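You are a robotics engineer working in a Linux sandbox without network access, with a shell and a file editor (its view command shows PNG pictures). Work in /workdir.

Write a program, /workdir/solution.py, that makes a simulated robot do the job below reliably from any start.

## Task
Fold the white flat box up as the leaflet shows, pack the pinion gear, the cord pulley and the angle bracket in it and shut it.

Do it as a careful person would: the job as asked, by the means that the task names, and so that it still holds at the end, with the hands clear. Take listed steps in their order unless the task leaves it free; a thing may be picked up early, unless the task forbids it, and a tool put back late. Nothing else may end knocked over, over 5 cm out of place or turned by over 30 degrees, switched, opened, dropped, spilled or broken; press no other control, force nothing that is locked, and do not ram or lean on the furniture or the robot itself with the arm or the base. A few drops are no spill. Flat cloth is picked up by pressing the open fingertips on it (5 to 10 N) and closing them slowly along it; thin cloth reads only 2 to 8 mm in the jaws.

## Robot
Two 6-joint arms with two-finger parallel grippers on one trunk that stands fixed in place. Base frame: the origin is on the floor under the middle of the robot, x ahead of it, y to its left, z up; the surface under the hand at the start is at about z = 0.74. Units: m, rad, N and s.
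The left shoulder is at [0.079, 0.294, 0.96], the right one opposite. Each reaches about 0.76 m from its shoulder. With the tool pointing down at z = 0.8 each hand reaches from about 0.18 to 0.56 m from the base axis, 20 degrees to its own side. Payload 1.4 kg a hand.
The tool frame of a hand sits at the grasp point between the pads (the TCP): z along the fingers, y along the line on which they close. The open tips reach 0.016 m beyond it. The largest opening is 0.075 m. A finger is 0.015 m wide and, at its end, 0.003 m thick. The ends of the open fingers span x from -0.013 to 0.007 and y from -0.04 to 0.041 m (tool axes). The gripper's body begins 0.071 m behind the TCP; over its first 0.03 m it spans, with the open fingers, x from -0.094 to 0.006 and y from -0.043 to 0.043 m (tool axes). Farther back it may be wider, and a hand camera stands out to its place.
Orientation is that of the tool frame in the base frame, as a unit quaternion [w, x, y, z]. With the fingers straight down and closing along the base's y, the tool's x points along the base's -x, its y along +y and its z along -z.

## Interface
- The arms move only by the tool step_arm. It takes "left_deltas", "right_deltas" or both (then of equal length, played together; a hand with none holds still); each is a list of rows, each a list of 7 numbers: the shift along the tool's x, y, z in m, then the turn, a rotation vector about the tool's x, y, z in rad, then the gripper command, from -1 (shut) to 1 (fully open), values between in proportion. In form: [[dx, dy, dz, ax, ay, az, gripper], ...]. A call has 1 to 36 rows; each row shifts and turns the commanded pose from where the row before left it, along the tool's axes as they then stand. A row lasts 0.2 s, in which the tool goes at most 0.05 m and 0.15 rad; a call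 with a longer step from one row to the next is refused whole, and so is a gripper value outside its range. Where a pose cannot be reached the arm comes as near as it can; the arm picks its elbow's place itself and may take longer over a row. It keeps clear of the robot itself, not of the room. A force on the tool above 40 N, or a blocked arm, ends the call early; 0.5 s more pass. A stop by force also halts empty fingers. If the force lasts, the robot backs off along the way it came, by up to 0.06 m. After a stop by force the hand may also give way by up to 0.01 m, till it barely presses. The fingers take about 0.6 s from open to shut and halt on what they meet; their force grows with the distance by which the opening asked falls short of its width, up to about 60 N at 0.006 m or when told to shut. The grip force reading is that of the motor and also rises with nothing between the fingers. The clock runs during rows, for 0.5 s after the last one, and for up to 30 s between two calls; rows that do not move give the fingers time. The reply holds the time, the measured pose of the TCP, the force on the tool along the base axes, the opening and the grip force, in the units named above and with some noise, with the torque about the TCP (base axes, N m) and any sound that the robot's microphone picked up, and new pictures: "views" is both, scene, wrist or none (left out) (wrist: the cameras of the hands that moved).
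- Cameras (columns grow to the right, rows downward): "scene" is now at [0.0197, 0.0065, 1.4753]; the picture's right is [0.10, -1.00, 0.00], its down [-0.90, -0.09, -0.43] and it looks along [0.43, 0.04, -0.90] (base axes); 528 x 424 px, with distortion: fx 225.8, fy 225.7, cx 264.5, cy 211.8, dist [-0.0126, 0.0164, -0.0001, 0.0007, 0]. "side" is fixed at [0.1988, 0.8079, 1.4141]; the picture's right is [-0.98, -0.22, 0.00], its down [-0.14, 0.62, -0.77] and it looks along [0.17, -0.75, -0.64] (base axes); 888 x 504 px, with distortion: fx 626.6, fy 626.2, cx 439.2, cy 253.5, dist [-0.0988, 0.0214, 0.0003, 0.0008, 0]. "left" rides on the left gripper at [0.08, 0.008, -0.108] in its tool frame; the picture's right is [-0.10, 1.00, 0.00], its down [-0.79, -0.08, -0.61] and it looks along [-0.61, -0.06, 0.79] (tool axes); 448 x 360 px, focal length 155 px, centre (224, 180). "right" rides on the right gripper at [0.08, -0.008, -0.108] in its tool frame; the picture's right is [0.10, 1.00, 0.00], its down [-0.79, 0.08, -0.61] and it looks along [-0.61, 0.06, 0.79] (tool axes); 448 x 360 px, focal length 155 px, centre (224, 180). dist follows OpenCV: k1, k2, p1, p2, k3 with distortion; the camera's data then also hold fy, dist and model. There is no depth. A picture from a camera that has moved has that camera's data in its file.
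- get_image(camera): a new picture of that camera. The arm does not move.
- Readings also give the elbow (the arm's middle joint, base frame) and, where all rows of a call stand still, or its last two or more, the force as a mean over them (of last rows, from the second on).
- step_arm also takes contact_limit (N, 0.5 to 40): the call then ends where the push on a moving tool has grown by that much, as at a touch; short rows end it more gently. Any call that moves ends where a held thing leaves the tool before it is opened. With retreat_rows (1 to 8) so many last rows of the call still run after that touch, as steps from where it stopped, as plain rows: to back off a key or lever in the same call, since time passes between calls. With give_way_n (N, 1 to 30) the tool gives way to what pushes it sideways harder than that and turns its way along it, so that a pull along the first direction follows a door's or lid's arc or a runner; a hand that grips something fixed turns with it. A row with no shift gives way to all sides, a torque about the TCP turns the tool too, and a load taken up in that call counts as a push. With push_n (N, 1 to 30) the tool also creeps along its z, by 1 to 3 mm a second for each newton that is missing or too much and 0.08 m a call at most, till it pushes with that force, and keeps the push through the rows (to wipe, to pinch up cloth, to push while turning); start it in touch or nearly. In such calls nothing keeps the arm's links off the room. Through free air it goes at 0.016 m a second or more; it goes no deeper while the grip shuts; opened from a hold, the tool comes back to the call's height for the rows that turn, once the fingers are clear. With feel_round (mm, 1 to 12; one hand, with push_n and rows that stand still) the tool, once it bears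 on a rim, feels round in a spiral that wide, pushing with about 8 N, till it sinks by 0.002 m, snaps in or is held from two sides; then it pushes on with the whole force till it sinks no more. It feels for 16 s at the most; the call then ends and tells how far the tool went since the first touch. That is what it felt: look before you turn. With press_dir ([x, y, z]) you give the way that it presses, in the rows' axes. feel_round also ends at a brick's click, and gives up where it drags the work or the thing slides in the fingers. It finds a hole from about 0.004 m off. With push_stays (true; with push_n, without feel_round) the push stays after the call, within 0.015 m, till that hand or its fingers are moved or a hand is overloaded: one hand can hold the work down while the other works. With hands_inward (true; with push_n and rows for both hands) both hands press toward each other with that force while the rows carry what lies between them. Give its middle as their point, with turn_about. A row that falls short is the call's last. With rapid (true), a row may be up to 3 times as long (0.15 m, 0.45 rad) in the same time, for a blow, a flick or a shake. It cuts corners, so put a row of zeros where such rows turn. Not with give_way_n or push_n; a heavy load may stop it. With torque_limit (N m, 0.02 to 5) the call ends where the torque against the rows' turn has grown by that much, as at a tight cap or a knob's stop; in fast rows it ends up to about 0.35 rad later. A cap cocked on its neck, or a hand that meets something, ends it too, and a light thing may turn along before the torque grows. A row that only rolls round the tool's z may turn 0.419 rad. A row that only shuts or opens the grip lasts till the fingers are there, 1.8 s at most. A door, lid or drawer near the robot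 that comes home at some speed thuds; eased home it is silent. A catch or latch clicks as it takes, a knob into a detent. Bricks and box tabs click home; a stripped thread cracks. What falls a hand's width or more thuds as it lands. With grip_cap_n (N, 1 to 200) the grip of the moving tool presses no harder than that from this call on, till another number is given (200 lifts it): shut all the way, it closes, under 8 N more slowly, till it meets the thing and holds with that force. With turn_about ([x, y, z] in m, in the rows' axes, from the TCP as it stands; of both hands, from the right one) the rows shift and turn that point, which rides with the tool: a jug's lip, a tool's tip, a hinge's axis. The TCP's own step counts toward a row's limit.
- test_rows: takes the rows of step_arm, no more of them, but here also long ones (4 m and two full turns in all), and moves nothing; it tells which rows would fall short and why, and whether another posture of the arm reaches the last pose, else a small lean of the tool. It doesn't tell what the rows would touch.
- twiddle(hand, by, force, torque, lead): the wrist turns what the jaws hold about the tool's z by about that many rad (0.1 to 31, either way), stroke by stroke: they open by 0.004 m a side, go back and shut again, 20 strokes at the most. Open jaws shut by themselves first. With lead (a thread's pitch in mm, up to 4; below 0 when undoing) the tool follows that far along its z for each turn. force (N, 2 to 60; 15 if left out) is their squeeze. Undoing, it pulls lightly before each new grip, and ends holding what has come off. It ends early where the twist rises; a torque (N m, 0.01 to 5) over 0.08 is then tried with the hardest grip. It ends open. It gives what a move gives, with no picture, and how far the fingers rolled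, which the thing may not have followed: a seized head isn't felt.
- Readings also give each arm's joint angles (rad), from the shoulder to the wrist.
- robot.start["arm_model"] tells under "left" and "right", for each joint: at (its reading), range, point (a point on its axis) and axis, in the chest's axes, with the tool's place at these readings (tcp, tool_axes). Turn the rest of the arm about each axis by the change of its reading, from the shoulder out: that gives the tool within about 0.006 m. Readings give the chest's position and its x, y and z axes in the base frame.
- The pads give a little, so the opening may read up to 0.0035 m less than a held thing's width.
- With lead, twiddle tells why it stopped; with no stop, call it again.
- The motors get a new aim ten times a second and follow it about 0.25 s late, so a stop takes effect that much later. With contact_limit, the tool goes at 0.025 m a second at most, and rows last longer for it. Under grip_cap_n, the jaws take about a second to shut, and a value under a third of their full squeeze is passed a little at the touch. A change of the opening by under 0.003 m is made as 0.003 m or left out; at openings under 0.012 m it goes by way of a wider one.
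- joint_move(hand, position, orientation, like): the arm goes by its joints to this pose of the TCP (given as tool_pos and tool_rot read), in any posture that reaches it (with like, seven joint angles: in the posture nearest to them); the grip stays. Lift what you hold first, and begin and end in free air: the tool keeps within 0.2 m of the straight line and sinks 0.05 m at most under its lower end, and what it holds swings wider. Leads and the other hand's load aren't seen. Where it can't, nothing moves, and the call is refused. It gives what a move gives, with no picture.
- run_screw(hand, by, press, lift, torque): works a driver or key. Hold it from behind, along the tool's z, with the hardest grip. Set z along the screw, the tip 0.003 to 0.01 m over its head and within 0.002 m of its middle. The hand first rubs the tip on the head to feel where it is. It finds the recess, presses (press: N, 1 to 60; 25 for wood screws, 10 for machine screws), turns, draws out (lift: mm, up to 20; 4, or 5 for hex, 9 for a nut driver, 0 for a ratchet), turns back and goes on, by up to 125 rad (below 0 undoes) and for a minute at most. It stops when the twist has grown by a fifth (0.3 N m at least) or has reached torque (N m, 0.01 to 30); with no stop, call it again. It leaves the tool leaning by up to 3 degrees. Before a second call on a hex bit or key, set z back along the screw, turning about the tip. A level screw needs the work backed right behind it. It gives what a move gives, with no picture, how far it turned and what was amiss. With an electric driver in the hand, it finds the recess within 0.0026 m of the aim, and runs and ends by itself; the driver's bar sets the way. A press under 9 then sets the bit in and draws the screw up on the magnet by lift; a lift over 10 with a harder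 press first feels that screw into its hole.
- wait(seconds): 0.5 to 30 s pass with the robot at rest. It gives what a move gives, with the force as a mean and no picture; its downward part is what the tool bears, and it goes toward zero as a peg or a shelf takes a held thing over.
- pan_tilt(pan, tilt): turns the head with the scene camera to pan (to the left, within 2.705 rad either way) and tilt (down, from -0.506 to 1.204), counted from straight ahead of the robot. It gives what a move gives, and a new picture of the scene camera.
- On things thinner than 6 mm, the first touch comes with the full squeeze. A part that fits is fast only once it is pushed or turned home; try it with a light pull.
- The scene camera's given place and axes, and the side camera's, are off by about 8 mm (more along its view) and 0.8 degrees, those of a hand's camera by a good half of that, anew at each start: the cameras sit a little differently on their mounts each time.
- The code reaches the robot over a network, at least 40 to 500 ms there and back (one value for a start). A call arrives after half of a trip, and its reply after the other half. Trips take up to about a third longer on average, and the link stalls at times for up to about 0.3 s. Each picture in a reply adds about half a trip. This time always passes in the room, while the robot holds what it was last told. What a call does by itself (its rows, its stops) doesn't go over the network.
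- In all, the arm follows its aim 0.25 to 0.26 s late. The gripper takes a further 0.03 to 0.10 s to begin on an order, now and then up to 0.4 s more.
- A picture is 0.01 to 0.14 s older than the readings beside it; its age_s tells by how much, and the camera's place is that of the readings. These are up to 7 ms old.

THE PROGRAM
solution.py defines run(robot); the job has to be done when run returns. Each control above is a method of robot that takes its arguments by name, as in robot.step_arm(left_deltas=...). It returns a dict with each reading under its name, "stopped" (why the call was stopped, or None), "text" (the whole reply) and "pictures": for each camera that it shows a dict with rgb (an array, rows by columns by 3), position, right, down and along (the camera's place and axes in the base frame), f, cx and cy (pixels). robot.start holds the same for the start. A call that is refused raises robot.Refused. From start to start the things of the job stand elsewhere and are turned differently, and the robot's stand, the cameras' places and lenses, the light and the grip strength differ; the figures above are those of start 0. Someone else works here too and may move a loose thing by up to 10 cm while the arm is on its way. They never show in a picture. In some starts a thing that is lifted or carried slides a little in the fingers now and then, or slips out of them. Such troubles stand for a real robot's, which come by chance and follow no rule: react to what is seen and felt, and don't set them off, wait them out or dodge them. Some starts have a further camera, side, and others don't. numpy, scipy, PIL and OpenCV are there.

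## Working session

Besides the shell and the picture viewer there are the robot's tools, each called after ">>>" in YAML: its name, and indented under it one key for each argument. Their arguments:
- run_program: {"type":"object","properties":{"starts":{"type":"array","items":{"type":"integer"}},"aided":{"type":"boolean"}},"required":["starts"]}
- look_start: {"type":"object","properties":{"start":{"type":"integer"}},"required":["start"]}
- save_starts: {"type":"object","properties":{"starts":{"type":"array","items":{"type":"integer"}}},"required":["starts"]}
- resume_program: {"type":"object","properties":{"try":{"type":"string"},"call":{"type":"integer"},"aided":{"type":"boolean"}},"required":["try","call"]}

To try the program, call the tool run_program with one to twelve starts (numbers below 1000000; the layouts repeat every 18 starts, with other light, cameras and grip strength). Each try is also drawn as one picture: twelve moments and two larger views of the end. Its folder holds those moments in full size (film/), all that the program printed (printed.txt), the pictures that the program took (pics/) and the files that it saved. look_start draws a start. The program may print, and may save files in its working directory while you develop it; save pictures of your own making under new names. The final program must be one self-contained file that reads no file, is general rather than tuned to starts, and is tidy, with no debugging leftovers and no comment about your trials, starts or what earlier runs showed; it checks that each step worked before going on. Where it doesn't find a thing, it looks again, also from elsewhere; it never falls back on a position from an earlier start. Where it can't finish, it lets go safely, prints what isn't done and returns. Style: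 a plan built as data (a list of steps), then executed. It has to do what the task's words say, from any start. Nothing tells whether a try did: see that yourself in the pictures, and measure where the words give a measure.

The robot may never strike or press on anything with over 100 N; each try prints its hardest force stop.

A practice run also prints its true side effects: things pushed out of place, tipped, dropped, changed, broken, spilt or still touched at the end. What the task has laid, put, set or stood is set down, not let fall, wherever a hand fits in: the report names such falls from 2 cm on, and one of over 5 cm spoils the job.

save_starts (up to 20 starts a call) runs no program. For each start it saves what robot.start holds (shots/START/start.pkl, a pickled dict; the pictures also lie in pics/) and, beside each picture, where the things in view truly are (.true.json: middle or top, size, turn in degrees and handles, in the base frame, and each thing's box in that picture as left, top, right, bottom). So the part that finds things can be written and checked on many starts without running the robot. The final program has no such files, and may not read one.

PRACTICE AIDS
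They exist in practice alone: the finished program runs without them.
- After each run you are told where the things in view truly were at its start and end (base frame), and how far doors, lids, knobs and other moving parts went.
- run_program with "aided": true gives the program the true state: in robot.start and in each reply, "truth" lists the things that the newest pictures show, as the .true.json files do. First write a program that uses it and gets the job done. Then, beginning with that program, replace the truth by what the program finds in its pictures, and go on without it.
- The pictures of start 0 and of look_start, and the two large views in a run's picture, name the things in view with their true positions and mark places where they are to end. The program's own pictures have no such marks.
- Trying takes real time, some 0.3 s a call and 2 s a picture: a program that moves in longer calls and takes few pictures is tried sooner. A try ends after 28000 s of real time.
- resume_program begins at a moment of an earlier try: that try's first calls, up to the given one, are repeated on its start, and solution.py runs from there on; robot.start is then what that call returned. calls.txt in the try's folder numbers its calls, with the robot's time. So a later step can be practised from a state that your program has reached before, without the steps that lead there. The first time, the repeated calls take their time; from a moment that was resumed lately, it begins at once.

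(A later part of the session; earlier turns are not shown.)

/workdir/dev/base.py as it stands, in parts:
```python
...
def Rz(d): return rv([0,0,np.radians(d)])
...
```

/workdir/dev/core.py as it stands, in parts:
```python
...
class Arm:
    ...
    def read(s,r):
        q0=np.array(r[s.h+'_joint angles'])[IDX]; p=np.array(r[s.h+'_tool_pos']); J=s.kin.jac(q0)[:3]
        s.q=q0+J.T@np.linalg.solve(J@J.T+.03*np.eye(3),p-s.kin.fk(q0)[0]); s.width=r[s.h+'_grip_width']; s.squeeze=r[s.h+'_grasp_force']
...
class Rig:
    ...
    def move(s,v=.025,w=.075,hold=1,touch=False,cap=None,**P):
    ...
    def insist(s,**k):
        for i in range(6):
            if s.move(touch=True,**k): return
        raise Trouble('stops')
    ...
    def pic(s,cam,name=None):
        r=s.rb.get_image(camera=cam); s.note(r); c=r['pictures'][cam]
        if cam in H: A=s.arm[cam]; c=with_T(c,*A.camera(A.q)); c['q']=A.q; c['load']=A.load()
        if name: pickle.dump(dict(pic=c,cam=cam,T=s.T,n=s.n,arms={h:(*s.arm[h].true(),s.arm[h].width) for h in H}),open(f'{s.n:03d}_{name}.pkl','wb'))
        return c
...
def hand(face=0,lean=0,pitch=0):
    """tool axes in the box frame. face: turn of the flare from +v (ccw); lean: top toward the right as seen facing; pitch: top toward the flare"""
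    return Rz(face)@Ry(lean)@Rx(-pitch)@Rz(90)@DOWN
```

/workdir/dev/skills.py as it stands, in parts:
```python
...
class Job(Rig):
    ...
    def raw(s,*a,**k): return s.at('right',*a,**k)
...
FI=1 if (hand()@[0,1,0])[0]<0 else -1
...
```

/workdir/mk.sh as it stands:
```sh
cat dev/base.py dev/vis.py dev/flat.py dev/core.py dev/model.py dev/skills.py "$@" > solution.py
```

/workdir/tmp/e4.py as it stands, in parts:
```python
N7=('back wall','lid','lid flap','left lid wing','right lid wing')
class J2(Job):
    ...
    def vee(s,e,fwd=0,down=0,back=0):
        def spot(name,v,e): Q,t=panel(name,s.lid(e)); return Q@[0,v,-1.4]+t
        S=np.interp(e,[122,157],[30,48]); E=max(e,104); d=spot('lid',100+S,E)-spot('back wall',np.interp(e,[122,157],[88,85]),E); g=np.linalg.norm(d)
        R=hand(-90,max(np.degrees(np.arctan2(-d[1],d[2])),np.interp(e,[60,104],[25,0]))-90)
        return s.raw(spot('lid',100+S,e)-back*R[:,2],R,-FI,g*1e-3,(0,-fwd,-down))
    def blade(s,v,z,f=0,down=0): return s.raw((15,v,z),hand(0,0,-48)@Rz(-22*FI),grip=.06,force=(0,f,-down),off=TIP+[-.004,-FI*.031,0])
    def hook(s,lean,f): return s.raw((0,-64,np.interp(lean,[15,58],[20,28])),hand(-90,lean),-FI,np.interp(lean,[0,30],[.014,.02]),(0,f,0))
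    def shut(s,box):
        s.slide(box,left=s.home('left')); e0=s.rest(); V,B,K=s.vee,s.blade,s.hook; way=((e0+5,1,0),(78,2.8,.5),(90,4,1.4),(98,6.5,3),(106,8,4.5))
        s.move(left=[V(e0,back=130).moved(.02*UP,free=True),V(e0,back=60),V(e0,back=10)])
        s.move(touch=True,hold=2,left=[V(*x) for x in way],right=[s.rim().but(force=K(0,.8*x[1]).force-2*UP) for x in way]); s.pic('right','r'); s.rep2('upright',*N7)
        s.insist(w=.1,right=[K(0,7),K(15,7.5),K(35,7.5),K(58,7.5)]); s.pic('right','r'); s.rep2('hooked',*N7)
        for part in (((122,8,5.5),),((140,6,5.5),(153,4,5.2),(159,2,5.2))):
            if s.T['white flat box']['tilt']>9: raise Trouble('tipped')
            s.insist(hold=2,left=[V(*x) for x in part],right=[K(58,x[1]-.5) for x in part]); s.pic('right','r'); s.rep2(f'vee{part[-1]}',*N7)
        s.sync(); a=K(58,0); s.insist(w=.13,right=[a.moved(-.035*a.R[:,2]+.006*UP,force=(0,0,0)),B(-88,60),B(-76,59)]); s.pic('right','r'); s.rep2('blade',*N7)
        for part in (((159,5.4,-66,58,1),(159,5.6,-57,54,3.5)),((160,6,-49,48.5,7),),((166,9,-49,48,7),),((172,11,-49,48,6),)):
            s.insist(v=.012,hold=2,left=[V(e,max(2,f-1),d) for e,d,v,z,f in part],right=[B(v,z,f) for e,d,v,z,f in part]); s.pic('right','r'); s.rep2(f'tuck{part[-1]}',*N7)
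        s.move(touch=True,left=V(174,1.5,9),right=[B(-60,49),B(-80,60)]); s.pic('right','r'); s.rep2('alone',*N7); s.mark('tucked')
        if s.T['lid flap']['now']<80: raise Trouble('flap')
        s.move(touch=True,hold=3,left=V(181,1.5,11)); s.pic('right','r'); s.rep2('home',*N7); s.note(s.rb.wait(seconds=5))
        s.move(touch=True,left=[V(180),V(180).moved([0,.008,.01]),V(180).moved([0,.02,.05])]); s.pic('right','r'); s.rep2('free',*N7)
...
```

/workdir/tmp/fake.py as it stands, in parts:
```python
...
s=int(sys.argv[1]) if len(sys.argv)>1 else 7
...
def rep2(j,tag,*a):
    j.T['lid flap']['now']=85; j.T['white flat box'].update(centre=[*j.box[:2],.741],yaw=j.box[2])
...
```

View /workdir/tmp/a.png

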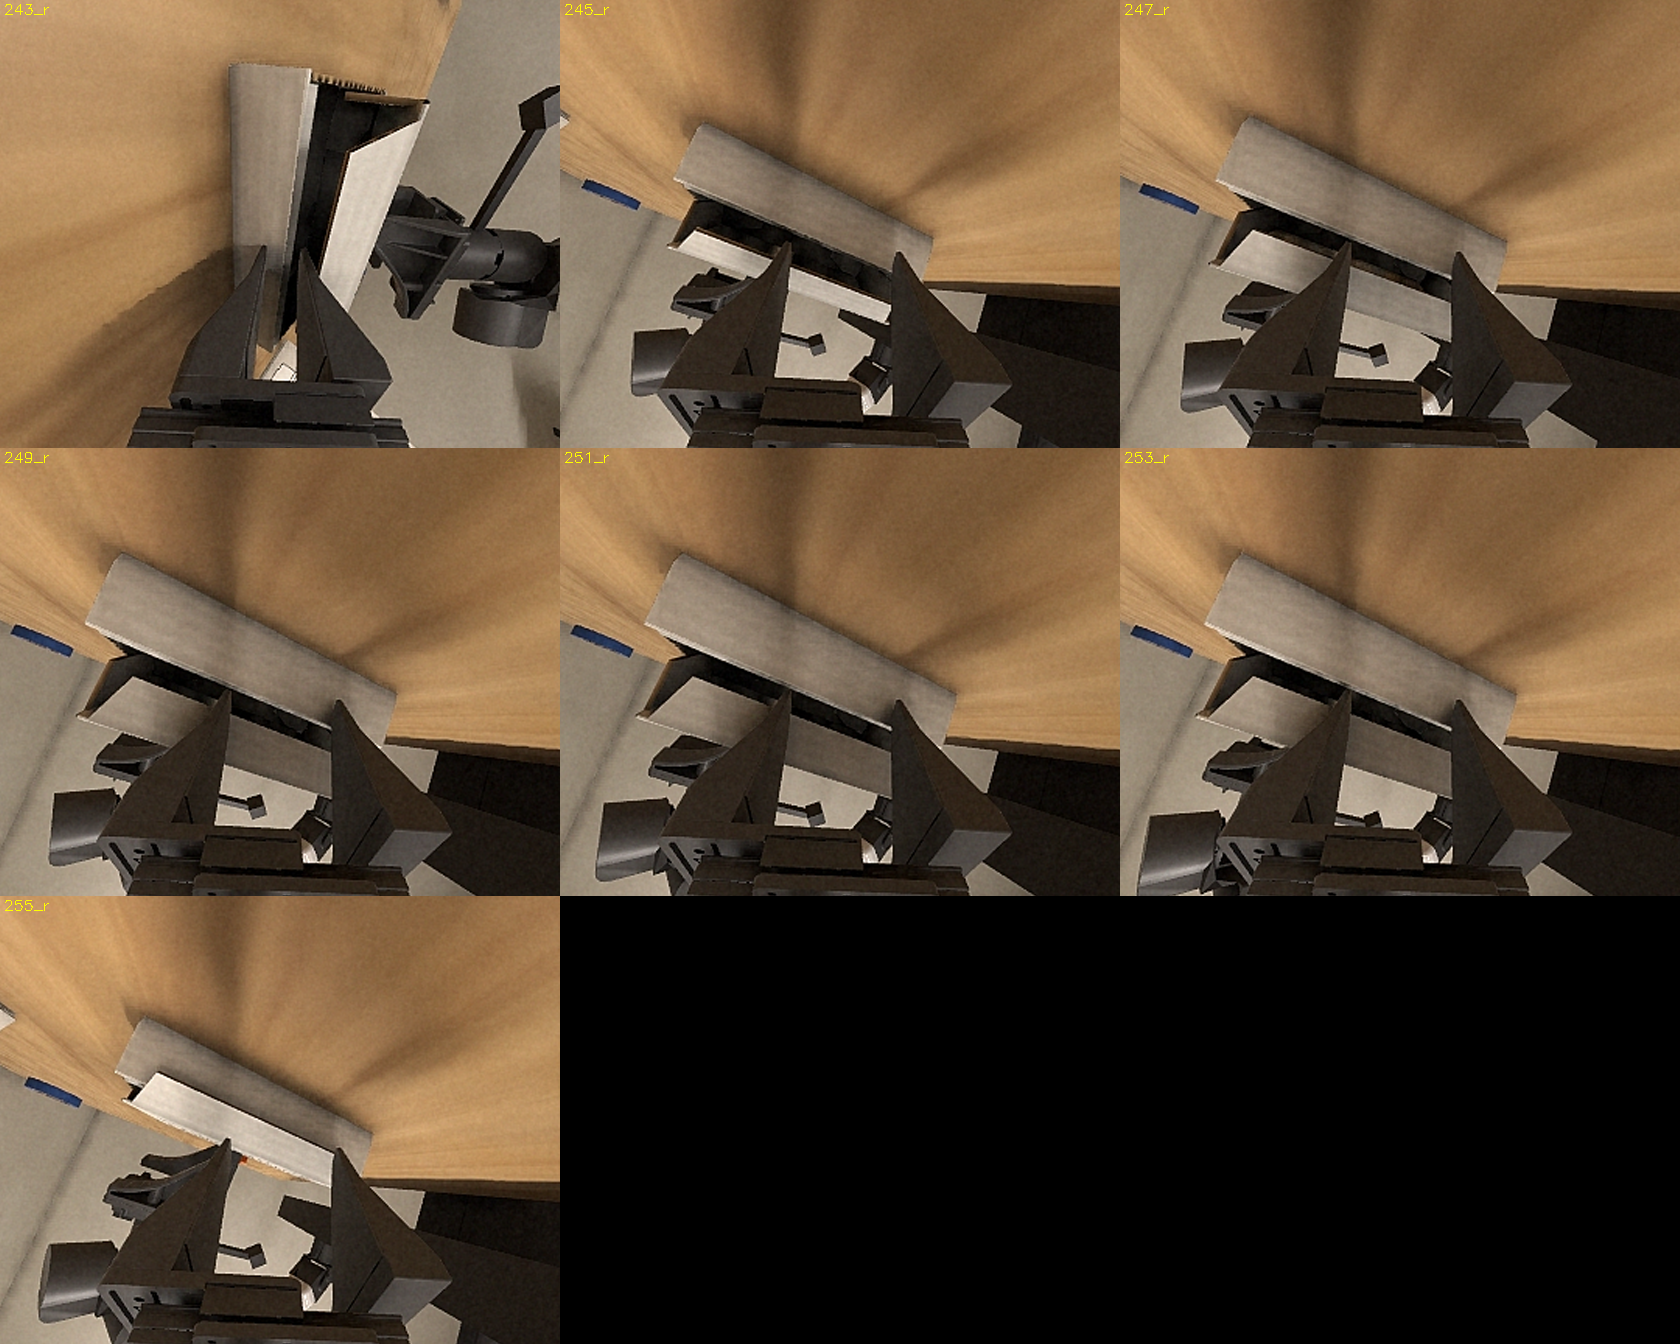

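```bash
cd /workdir
python3 - <<'E'
t=open('tmp/e4.py').read()
t=t.replace("S=np.interp(e,[122,157],[30,48])","S=np.interp(e,[122,159],[30,64])").replace("np.interp(e,[122,157],[88,85])","88")
t=t.replace("def blade(s,v,z,f=0,down=0): return s.raw((15,v,z),hand(0,0,-48)@Rz(-22*FI),grip=.06,force=(0,f,-down),off=TIP+[-.004,-FI*.031,0])",
 "def blade(s,v,z,f=0,g=.064): return s.raw((15,v,z),hand(0,0,-45)@Rz(-21*FI),grip=g,force=(0,f,0),off=TIP+[-.004,-FI*(g/2+.001),0])")
t=t.replace("((140,6,5.5),(153,4,5.2),(159,2,5.2))","((140,5.5,5),(152,3.5,4.4),(158,1.5,4))").replace("B(-88,60),B(-76,59)","B(-95,57),B(-82,57)")
a=t.index("        for part in (((159,5.4"); b=t.index("        s.move(touch=True,left=V(174")
t=t[:a]+'''        for part in (((159,4.2,-68,57,1,64),(159,4.4,-57,54,3.5,64),(160,5,-48,49,6.5,64)),((166,11,-48,49,6,64),),((168,14,-52,46,6,50),),((170,20,-52,46,5,50),)):
            s.insist(v=.012,hold=2,left=[V(e,max(1.5,f-2),d) for e,d,v,z,f,g in part],right=[B(v,z,f,g*1e-3) for e,d,v,z,f,g in part]); s.pic('right','r'); s.rep2(f'tuck{part[-1]}',*N7)
            if s.T['lid']['now']>80: break
'''+t[b:].replace("right=[B(-60,49),B(-80,60)]","right=[B(-62,48,0,.05),B(-85,58,0,.05)]")
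open('tmp/e4.py','w').write(t)
E
sh mk.sh tmp/e4.py; python3 tmp/fake.py 5
```

```text
tight at call 245 hands/platform/table/commanded/leaflet [ 52. 108.  49.  22. 195.] insist 236
tight at call 247 hands/platform/table/commanded/leaflet [ 49. 103.  49.  24. 196.] insist 236
tight at call 249 hands/platform/table/commanded/leaflet [ 50. 100.  49.  25. 198.] insist 236
tight at call 251 hands/platform/table/commanded/leaflet [ 52.  93.  49.  29. 198.] insist 236
fake ok 43 s
```

```bash
cd /workdir; ls; wc -l dev/*.py tmp/e4.py tmp/e3.py; cat mk.sh
```

```text
dev
mk.sh
pics
runs
shots
solution.py
start0
tmp
  145 dev/arm.py
   48 dev/base.py
  164 dev/core.py
   45 dev/flat.py
   22 dev/model.py
   52 dev/mot.py
   16 dev/sheet.py
  262 dev/skills.py
   20 dev/vis.py
   60 tmp/e4.py
   55 tmp/e3.py
  889 total
cat dev/base.py dev/vis.py dev/flat.py dev/core.py dev/model.py dev/skills.py "$@" > solution.py
```

```bash
cd /workdir; cat tmp/e4.py
```

```text
N7=('back wall','lid','lid flap','left lid wing','right lid wing')
class J2(Job):
    bend=0
    def lid(s,e,**more):
        b=min(e-s.bend*min(1,e/50),88); return {'back wall':b,'lid':e-b,**{k.replace('_',' '):v for k,v in more.items()}}
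    def rim(s,g=0,z=19,N=3,tilt=0,box=None): return s.tipped(s.raw((0,-59.3,z),hand(-90),0,g,(0,0,-N),box=box),(-64,0),tilt,box)
    def clasp(s):
        s.move(right=[s.rise('right',.09),s.rim(.03,62,0).but(free=True),s.rim(.03,N=0)]); s.move(touch=True,hold=2,right=[s.rim(.016,N=0),s.rim(N=0),s.rim()])
    def slide(s,goal,**other):
        goal=np.array(goal,float); s.move(touch=True,w=.1,hold=2,right=[s.rim(N=2,box=goal)],**other); s.box=goal
    def raise_back(s):
        s.bend=9
        def under(e,f=0,out=0,v=222):
            Q,t=panel('lid',s.lid(e)); return s.raw(Q@[0,v,-1.4-out]+t,hand(-90,np.interp(e,[30,90],[-57,-40])),-FI,0,f*Q[:,2],.005)
        low=lambda v:under(0,0,-12,v)
        s.clasp(); s.move(touch=True,w=.06,right=s.rim(N=2,tilt=10),left=s.over('left',low(268),.06)); s.pic('left','l'); s.rep2('tilted',*N7)
        s.move(touch=True,left=low(224)); s.move(touch=True,right=s.rim(N=6,tilt=-1),left=under(18,1)); s.pic('left','l'); s.rep2('level',*N7)
        s.move(touch=True,hold=3,left=[under(e,1.3) for e in (35,50,65,80,95,108)]); s.note(s.rb.wait(seconds=4)); s.pic('scene','c'); s.rep2('up',*N7)
        s.move(touch=True,left=[under(85,.5),under(62),under(45),under(45,0,0,290)],right=s.rim())
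    def fold_wing(s,k,be,box):
        n=('right' if k>0 else 'left')+' lid wing'; R=axes((-k*sin(be),-cos(be),0),(k*cos(be),-sin(be),0)); s.slide(box,left=s.home('left')); e=s.rest()
        def at(w,g=0,back=0):
            Q,t=panel(n,{**s.lid(e),n:w}); return s.raw(Q@(np.array([k*102,184,0])-back*R[:,2])+t,Q@R,0,g)
        s.move(left=[at(15,.036,50).but(free=True)]); s.pic('left','l'); s.move(left=at(15,.036)); s.move(touch=True,hold=2,left=[at(15,.012),at(15),None]); s.rep2('pinched',*N7)
        way=s.upto('left',[at(w) for w in (45,75,105,135,*range(140,157,2))]); print('to',len(way))
        s.move(touch=True,w=.135,hold=2,left=way[:4]+way[-1:]); s.note(s.rb.wait(seconds=10)); s.pic('left','l'); s.rep2('turned',*N7)
        s.move(touch=True,w=.135,left=[at(125),at(96),at(96,.024),None,at(96,.024,55)]); s.pic('left','l'); s.rep2('rest',*N7); s.sync()
    def fold_flap(s,box):
        R=axes((sin(60),-cos(60),0),(cos(60),sin(60),0)); s.slide(box,left=s.home('left')); e0=s.rest()
        def at(e,f,g=0,back=0):
            Q,t=panel('lid flap',s.lid(e,lid_flap=f)); return s.raw(Q@(np.array([0,229,0])+back*np.array([-.4,.9,0]))+t,Q@R,0,g)
        s.move(left=[at(e0,5,.044,35).but(free=True)]); s.pic('left','l'); s.move(left=at(e0,5,.044)); s.move(touch=True,hold=2,left=[at(e0,5,.014),at(e0,5),None]); s.rep2('pinched',*N7)
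        s.move(touch=True,w=.135,hold=3,left=[at(e0,35),at(e0-3,70),at(e0-8,107)]); s.pic('scene','c'); s.rep2('turned',*N7)
        s.move(touch=True,w=.135,left=[at(e0-3,80),at(e0,58),at(e0,58,.03),None,at(e0,58,.03,35)]); s.pic('left','l'); s.rep2('rest',*N7); s.sync()
    def vee(s,e,fwd=0,down=0,back=0):
        def spot(name,v,e): Q,t=panel(name,s.lid(e)); return Q@[0,v,-1.4]+t
        S=np.interp(e,[122,159],[30,64]); E=max(e,104); d=spot('lid',100+S,E)-spot('back wall',88,E); g=np.linalg.norm(d)
        R=hand(-90,max(np.degrees(np.arctan2(-d[1],d[2])),np.interp(e,[60,104],[25,0]))-90)
        return s.raw(spot('lid',100+S,e)-back*R[:,2],R,-FI,g*1e-3,(0,-fwd,-down))
    def blade(s,v,z,f=0,g=.064): return s.raw((15,v,z),hand(0,0,-45)@Rz(-21*FI),grip=g,force=(0,f,0),off=TIP+[-.004,-FI*(g/2+.001),0])
    def hook(s,lean,f): return s.raw((0,-64,np.interp(lean,[15,58],[20,28])),hand(-90,lean),-FI,np.interp(lean,[0,30],[.014,.02]),(0,f,0))
    def shut(s,box):
        s.slide(box,left=s.home('left')); e0=s.rest(); V,B,K=s.vee,s.blade,s.hook; way=((e0+5,1,0),(78,2.8,.5),(90,4,1.4),(98,6.5,3),(106,8,4.5))
        s.move(left=[V(e0,back=130).moved(.02*UP,free=True),V(e0,back=60),V(e0,back=10)])
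        s.move(touch=True,hold=2,left=[V(*x) for x in way],right=[s.rim().but(force=K(0,.8*x[1]).force-2*UP) for x in way]); s.pic('right','r'); s.rep2('upright',*N7)
        s.insist(w=.1,right=[K(0,7),K(15,7.5),K(35,7.5),K(58,7.5)]); s.pic('right','r'); s.rep2('hooked',*N7)
        for part in (((122,8,5.5),),((140,5.5,5),(152,3.5,4.4),(158,1.5,4))):
            if s.T['white flat box']['tilt']>9: raise Trouble('tipped')
            s.insist(hold=2,left=[V(*x) for x in part],right=[K(58,x[1]-.5) for x in part]); s.pic('right','r'); s.rep2(f'vee{part[-1]}',*N7)
        s.sync(); a=K(58,0); s.insist(w=.13,right=[a.moved(-.035*a.R[:,2]+.006*UP,force=(0,0,0)),B(-95,57),B(-82,57)]); s.pic('right','r'); s.rep2('blade',*N7)
        for part in (((159,4.2,-68,57,1,64),(159,4.4,-57,54,3.5,64),(160,5,-48,49,6.5,64)),((166,11,-48,49,6,64),),((168,14,-52,46,6,50),),((170,20,-52,46,5,50),)):
            s.insist(v=.012,hold=2,left=[V(e,max(1.5,f-2),d) for e,d,v,z,f,g in part],right=[B(v,z,f,g*1e-3) for e,d,v,z,f,g in part]); s.pic('right','r'); s.rep2(f'tuck{part[-1]}',*N7)
            if s.T['lid']['now']>80: break
        s.move(touch=True,left=V(174,1.5,9),right=[B(-62,48,0,.05),B(-85,58,0,.05)]); s.pic('right','r'); s.rep2('alone',*N7); s.mark('tucked')
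        if s.T['lid flap']['now']<80: raise Trouble('flap')
        s.move(touch=True,hold=3,left=V(181,1.5,11)); s.pic('right','r'); s.rep2('home',*N7); s.note(s.rb.wait(seconds=5))
        s.move(touch=True,left=[V(180),V(180).moved([0,.008,.01]),V(180).moved([0,.02,.05])]); s.pic('right','r'); s.rep2('free',*N7)
def run(robot):
    s=restore(robot,'/workdir/runs/052_start5/flap.state',J2); s.sync()
    s.shut((.37,-.02,0)); s.away(*H); s.note(s.rb.wait(seconds=10)); s.pic('scene','c'); s.rep2('end',*N7)
```

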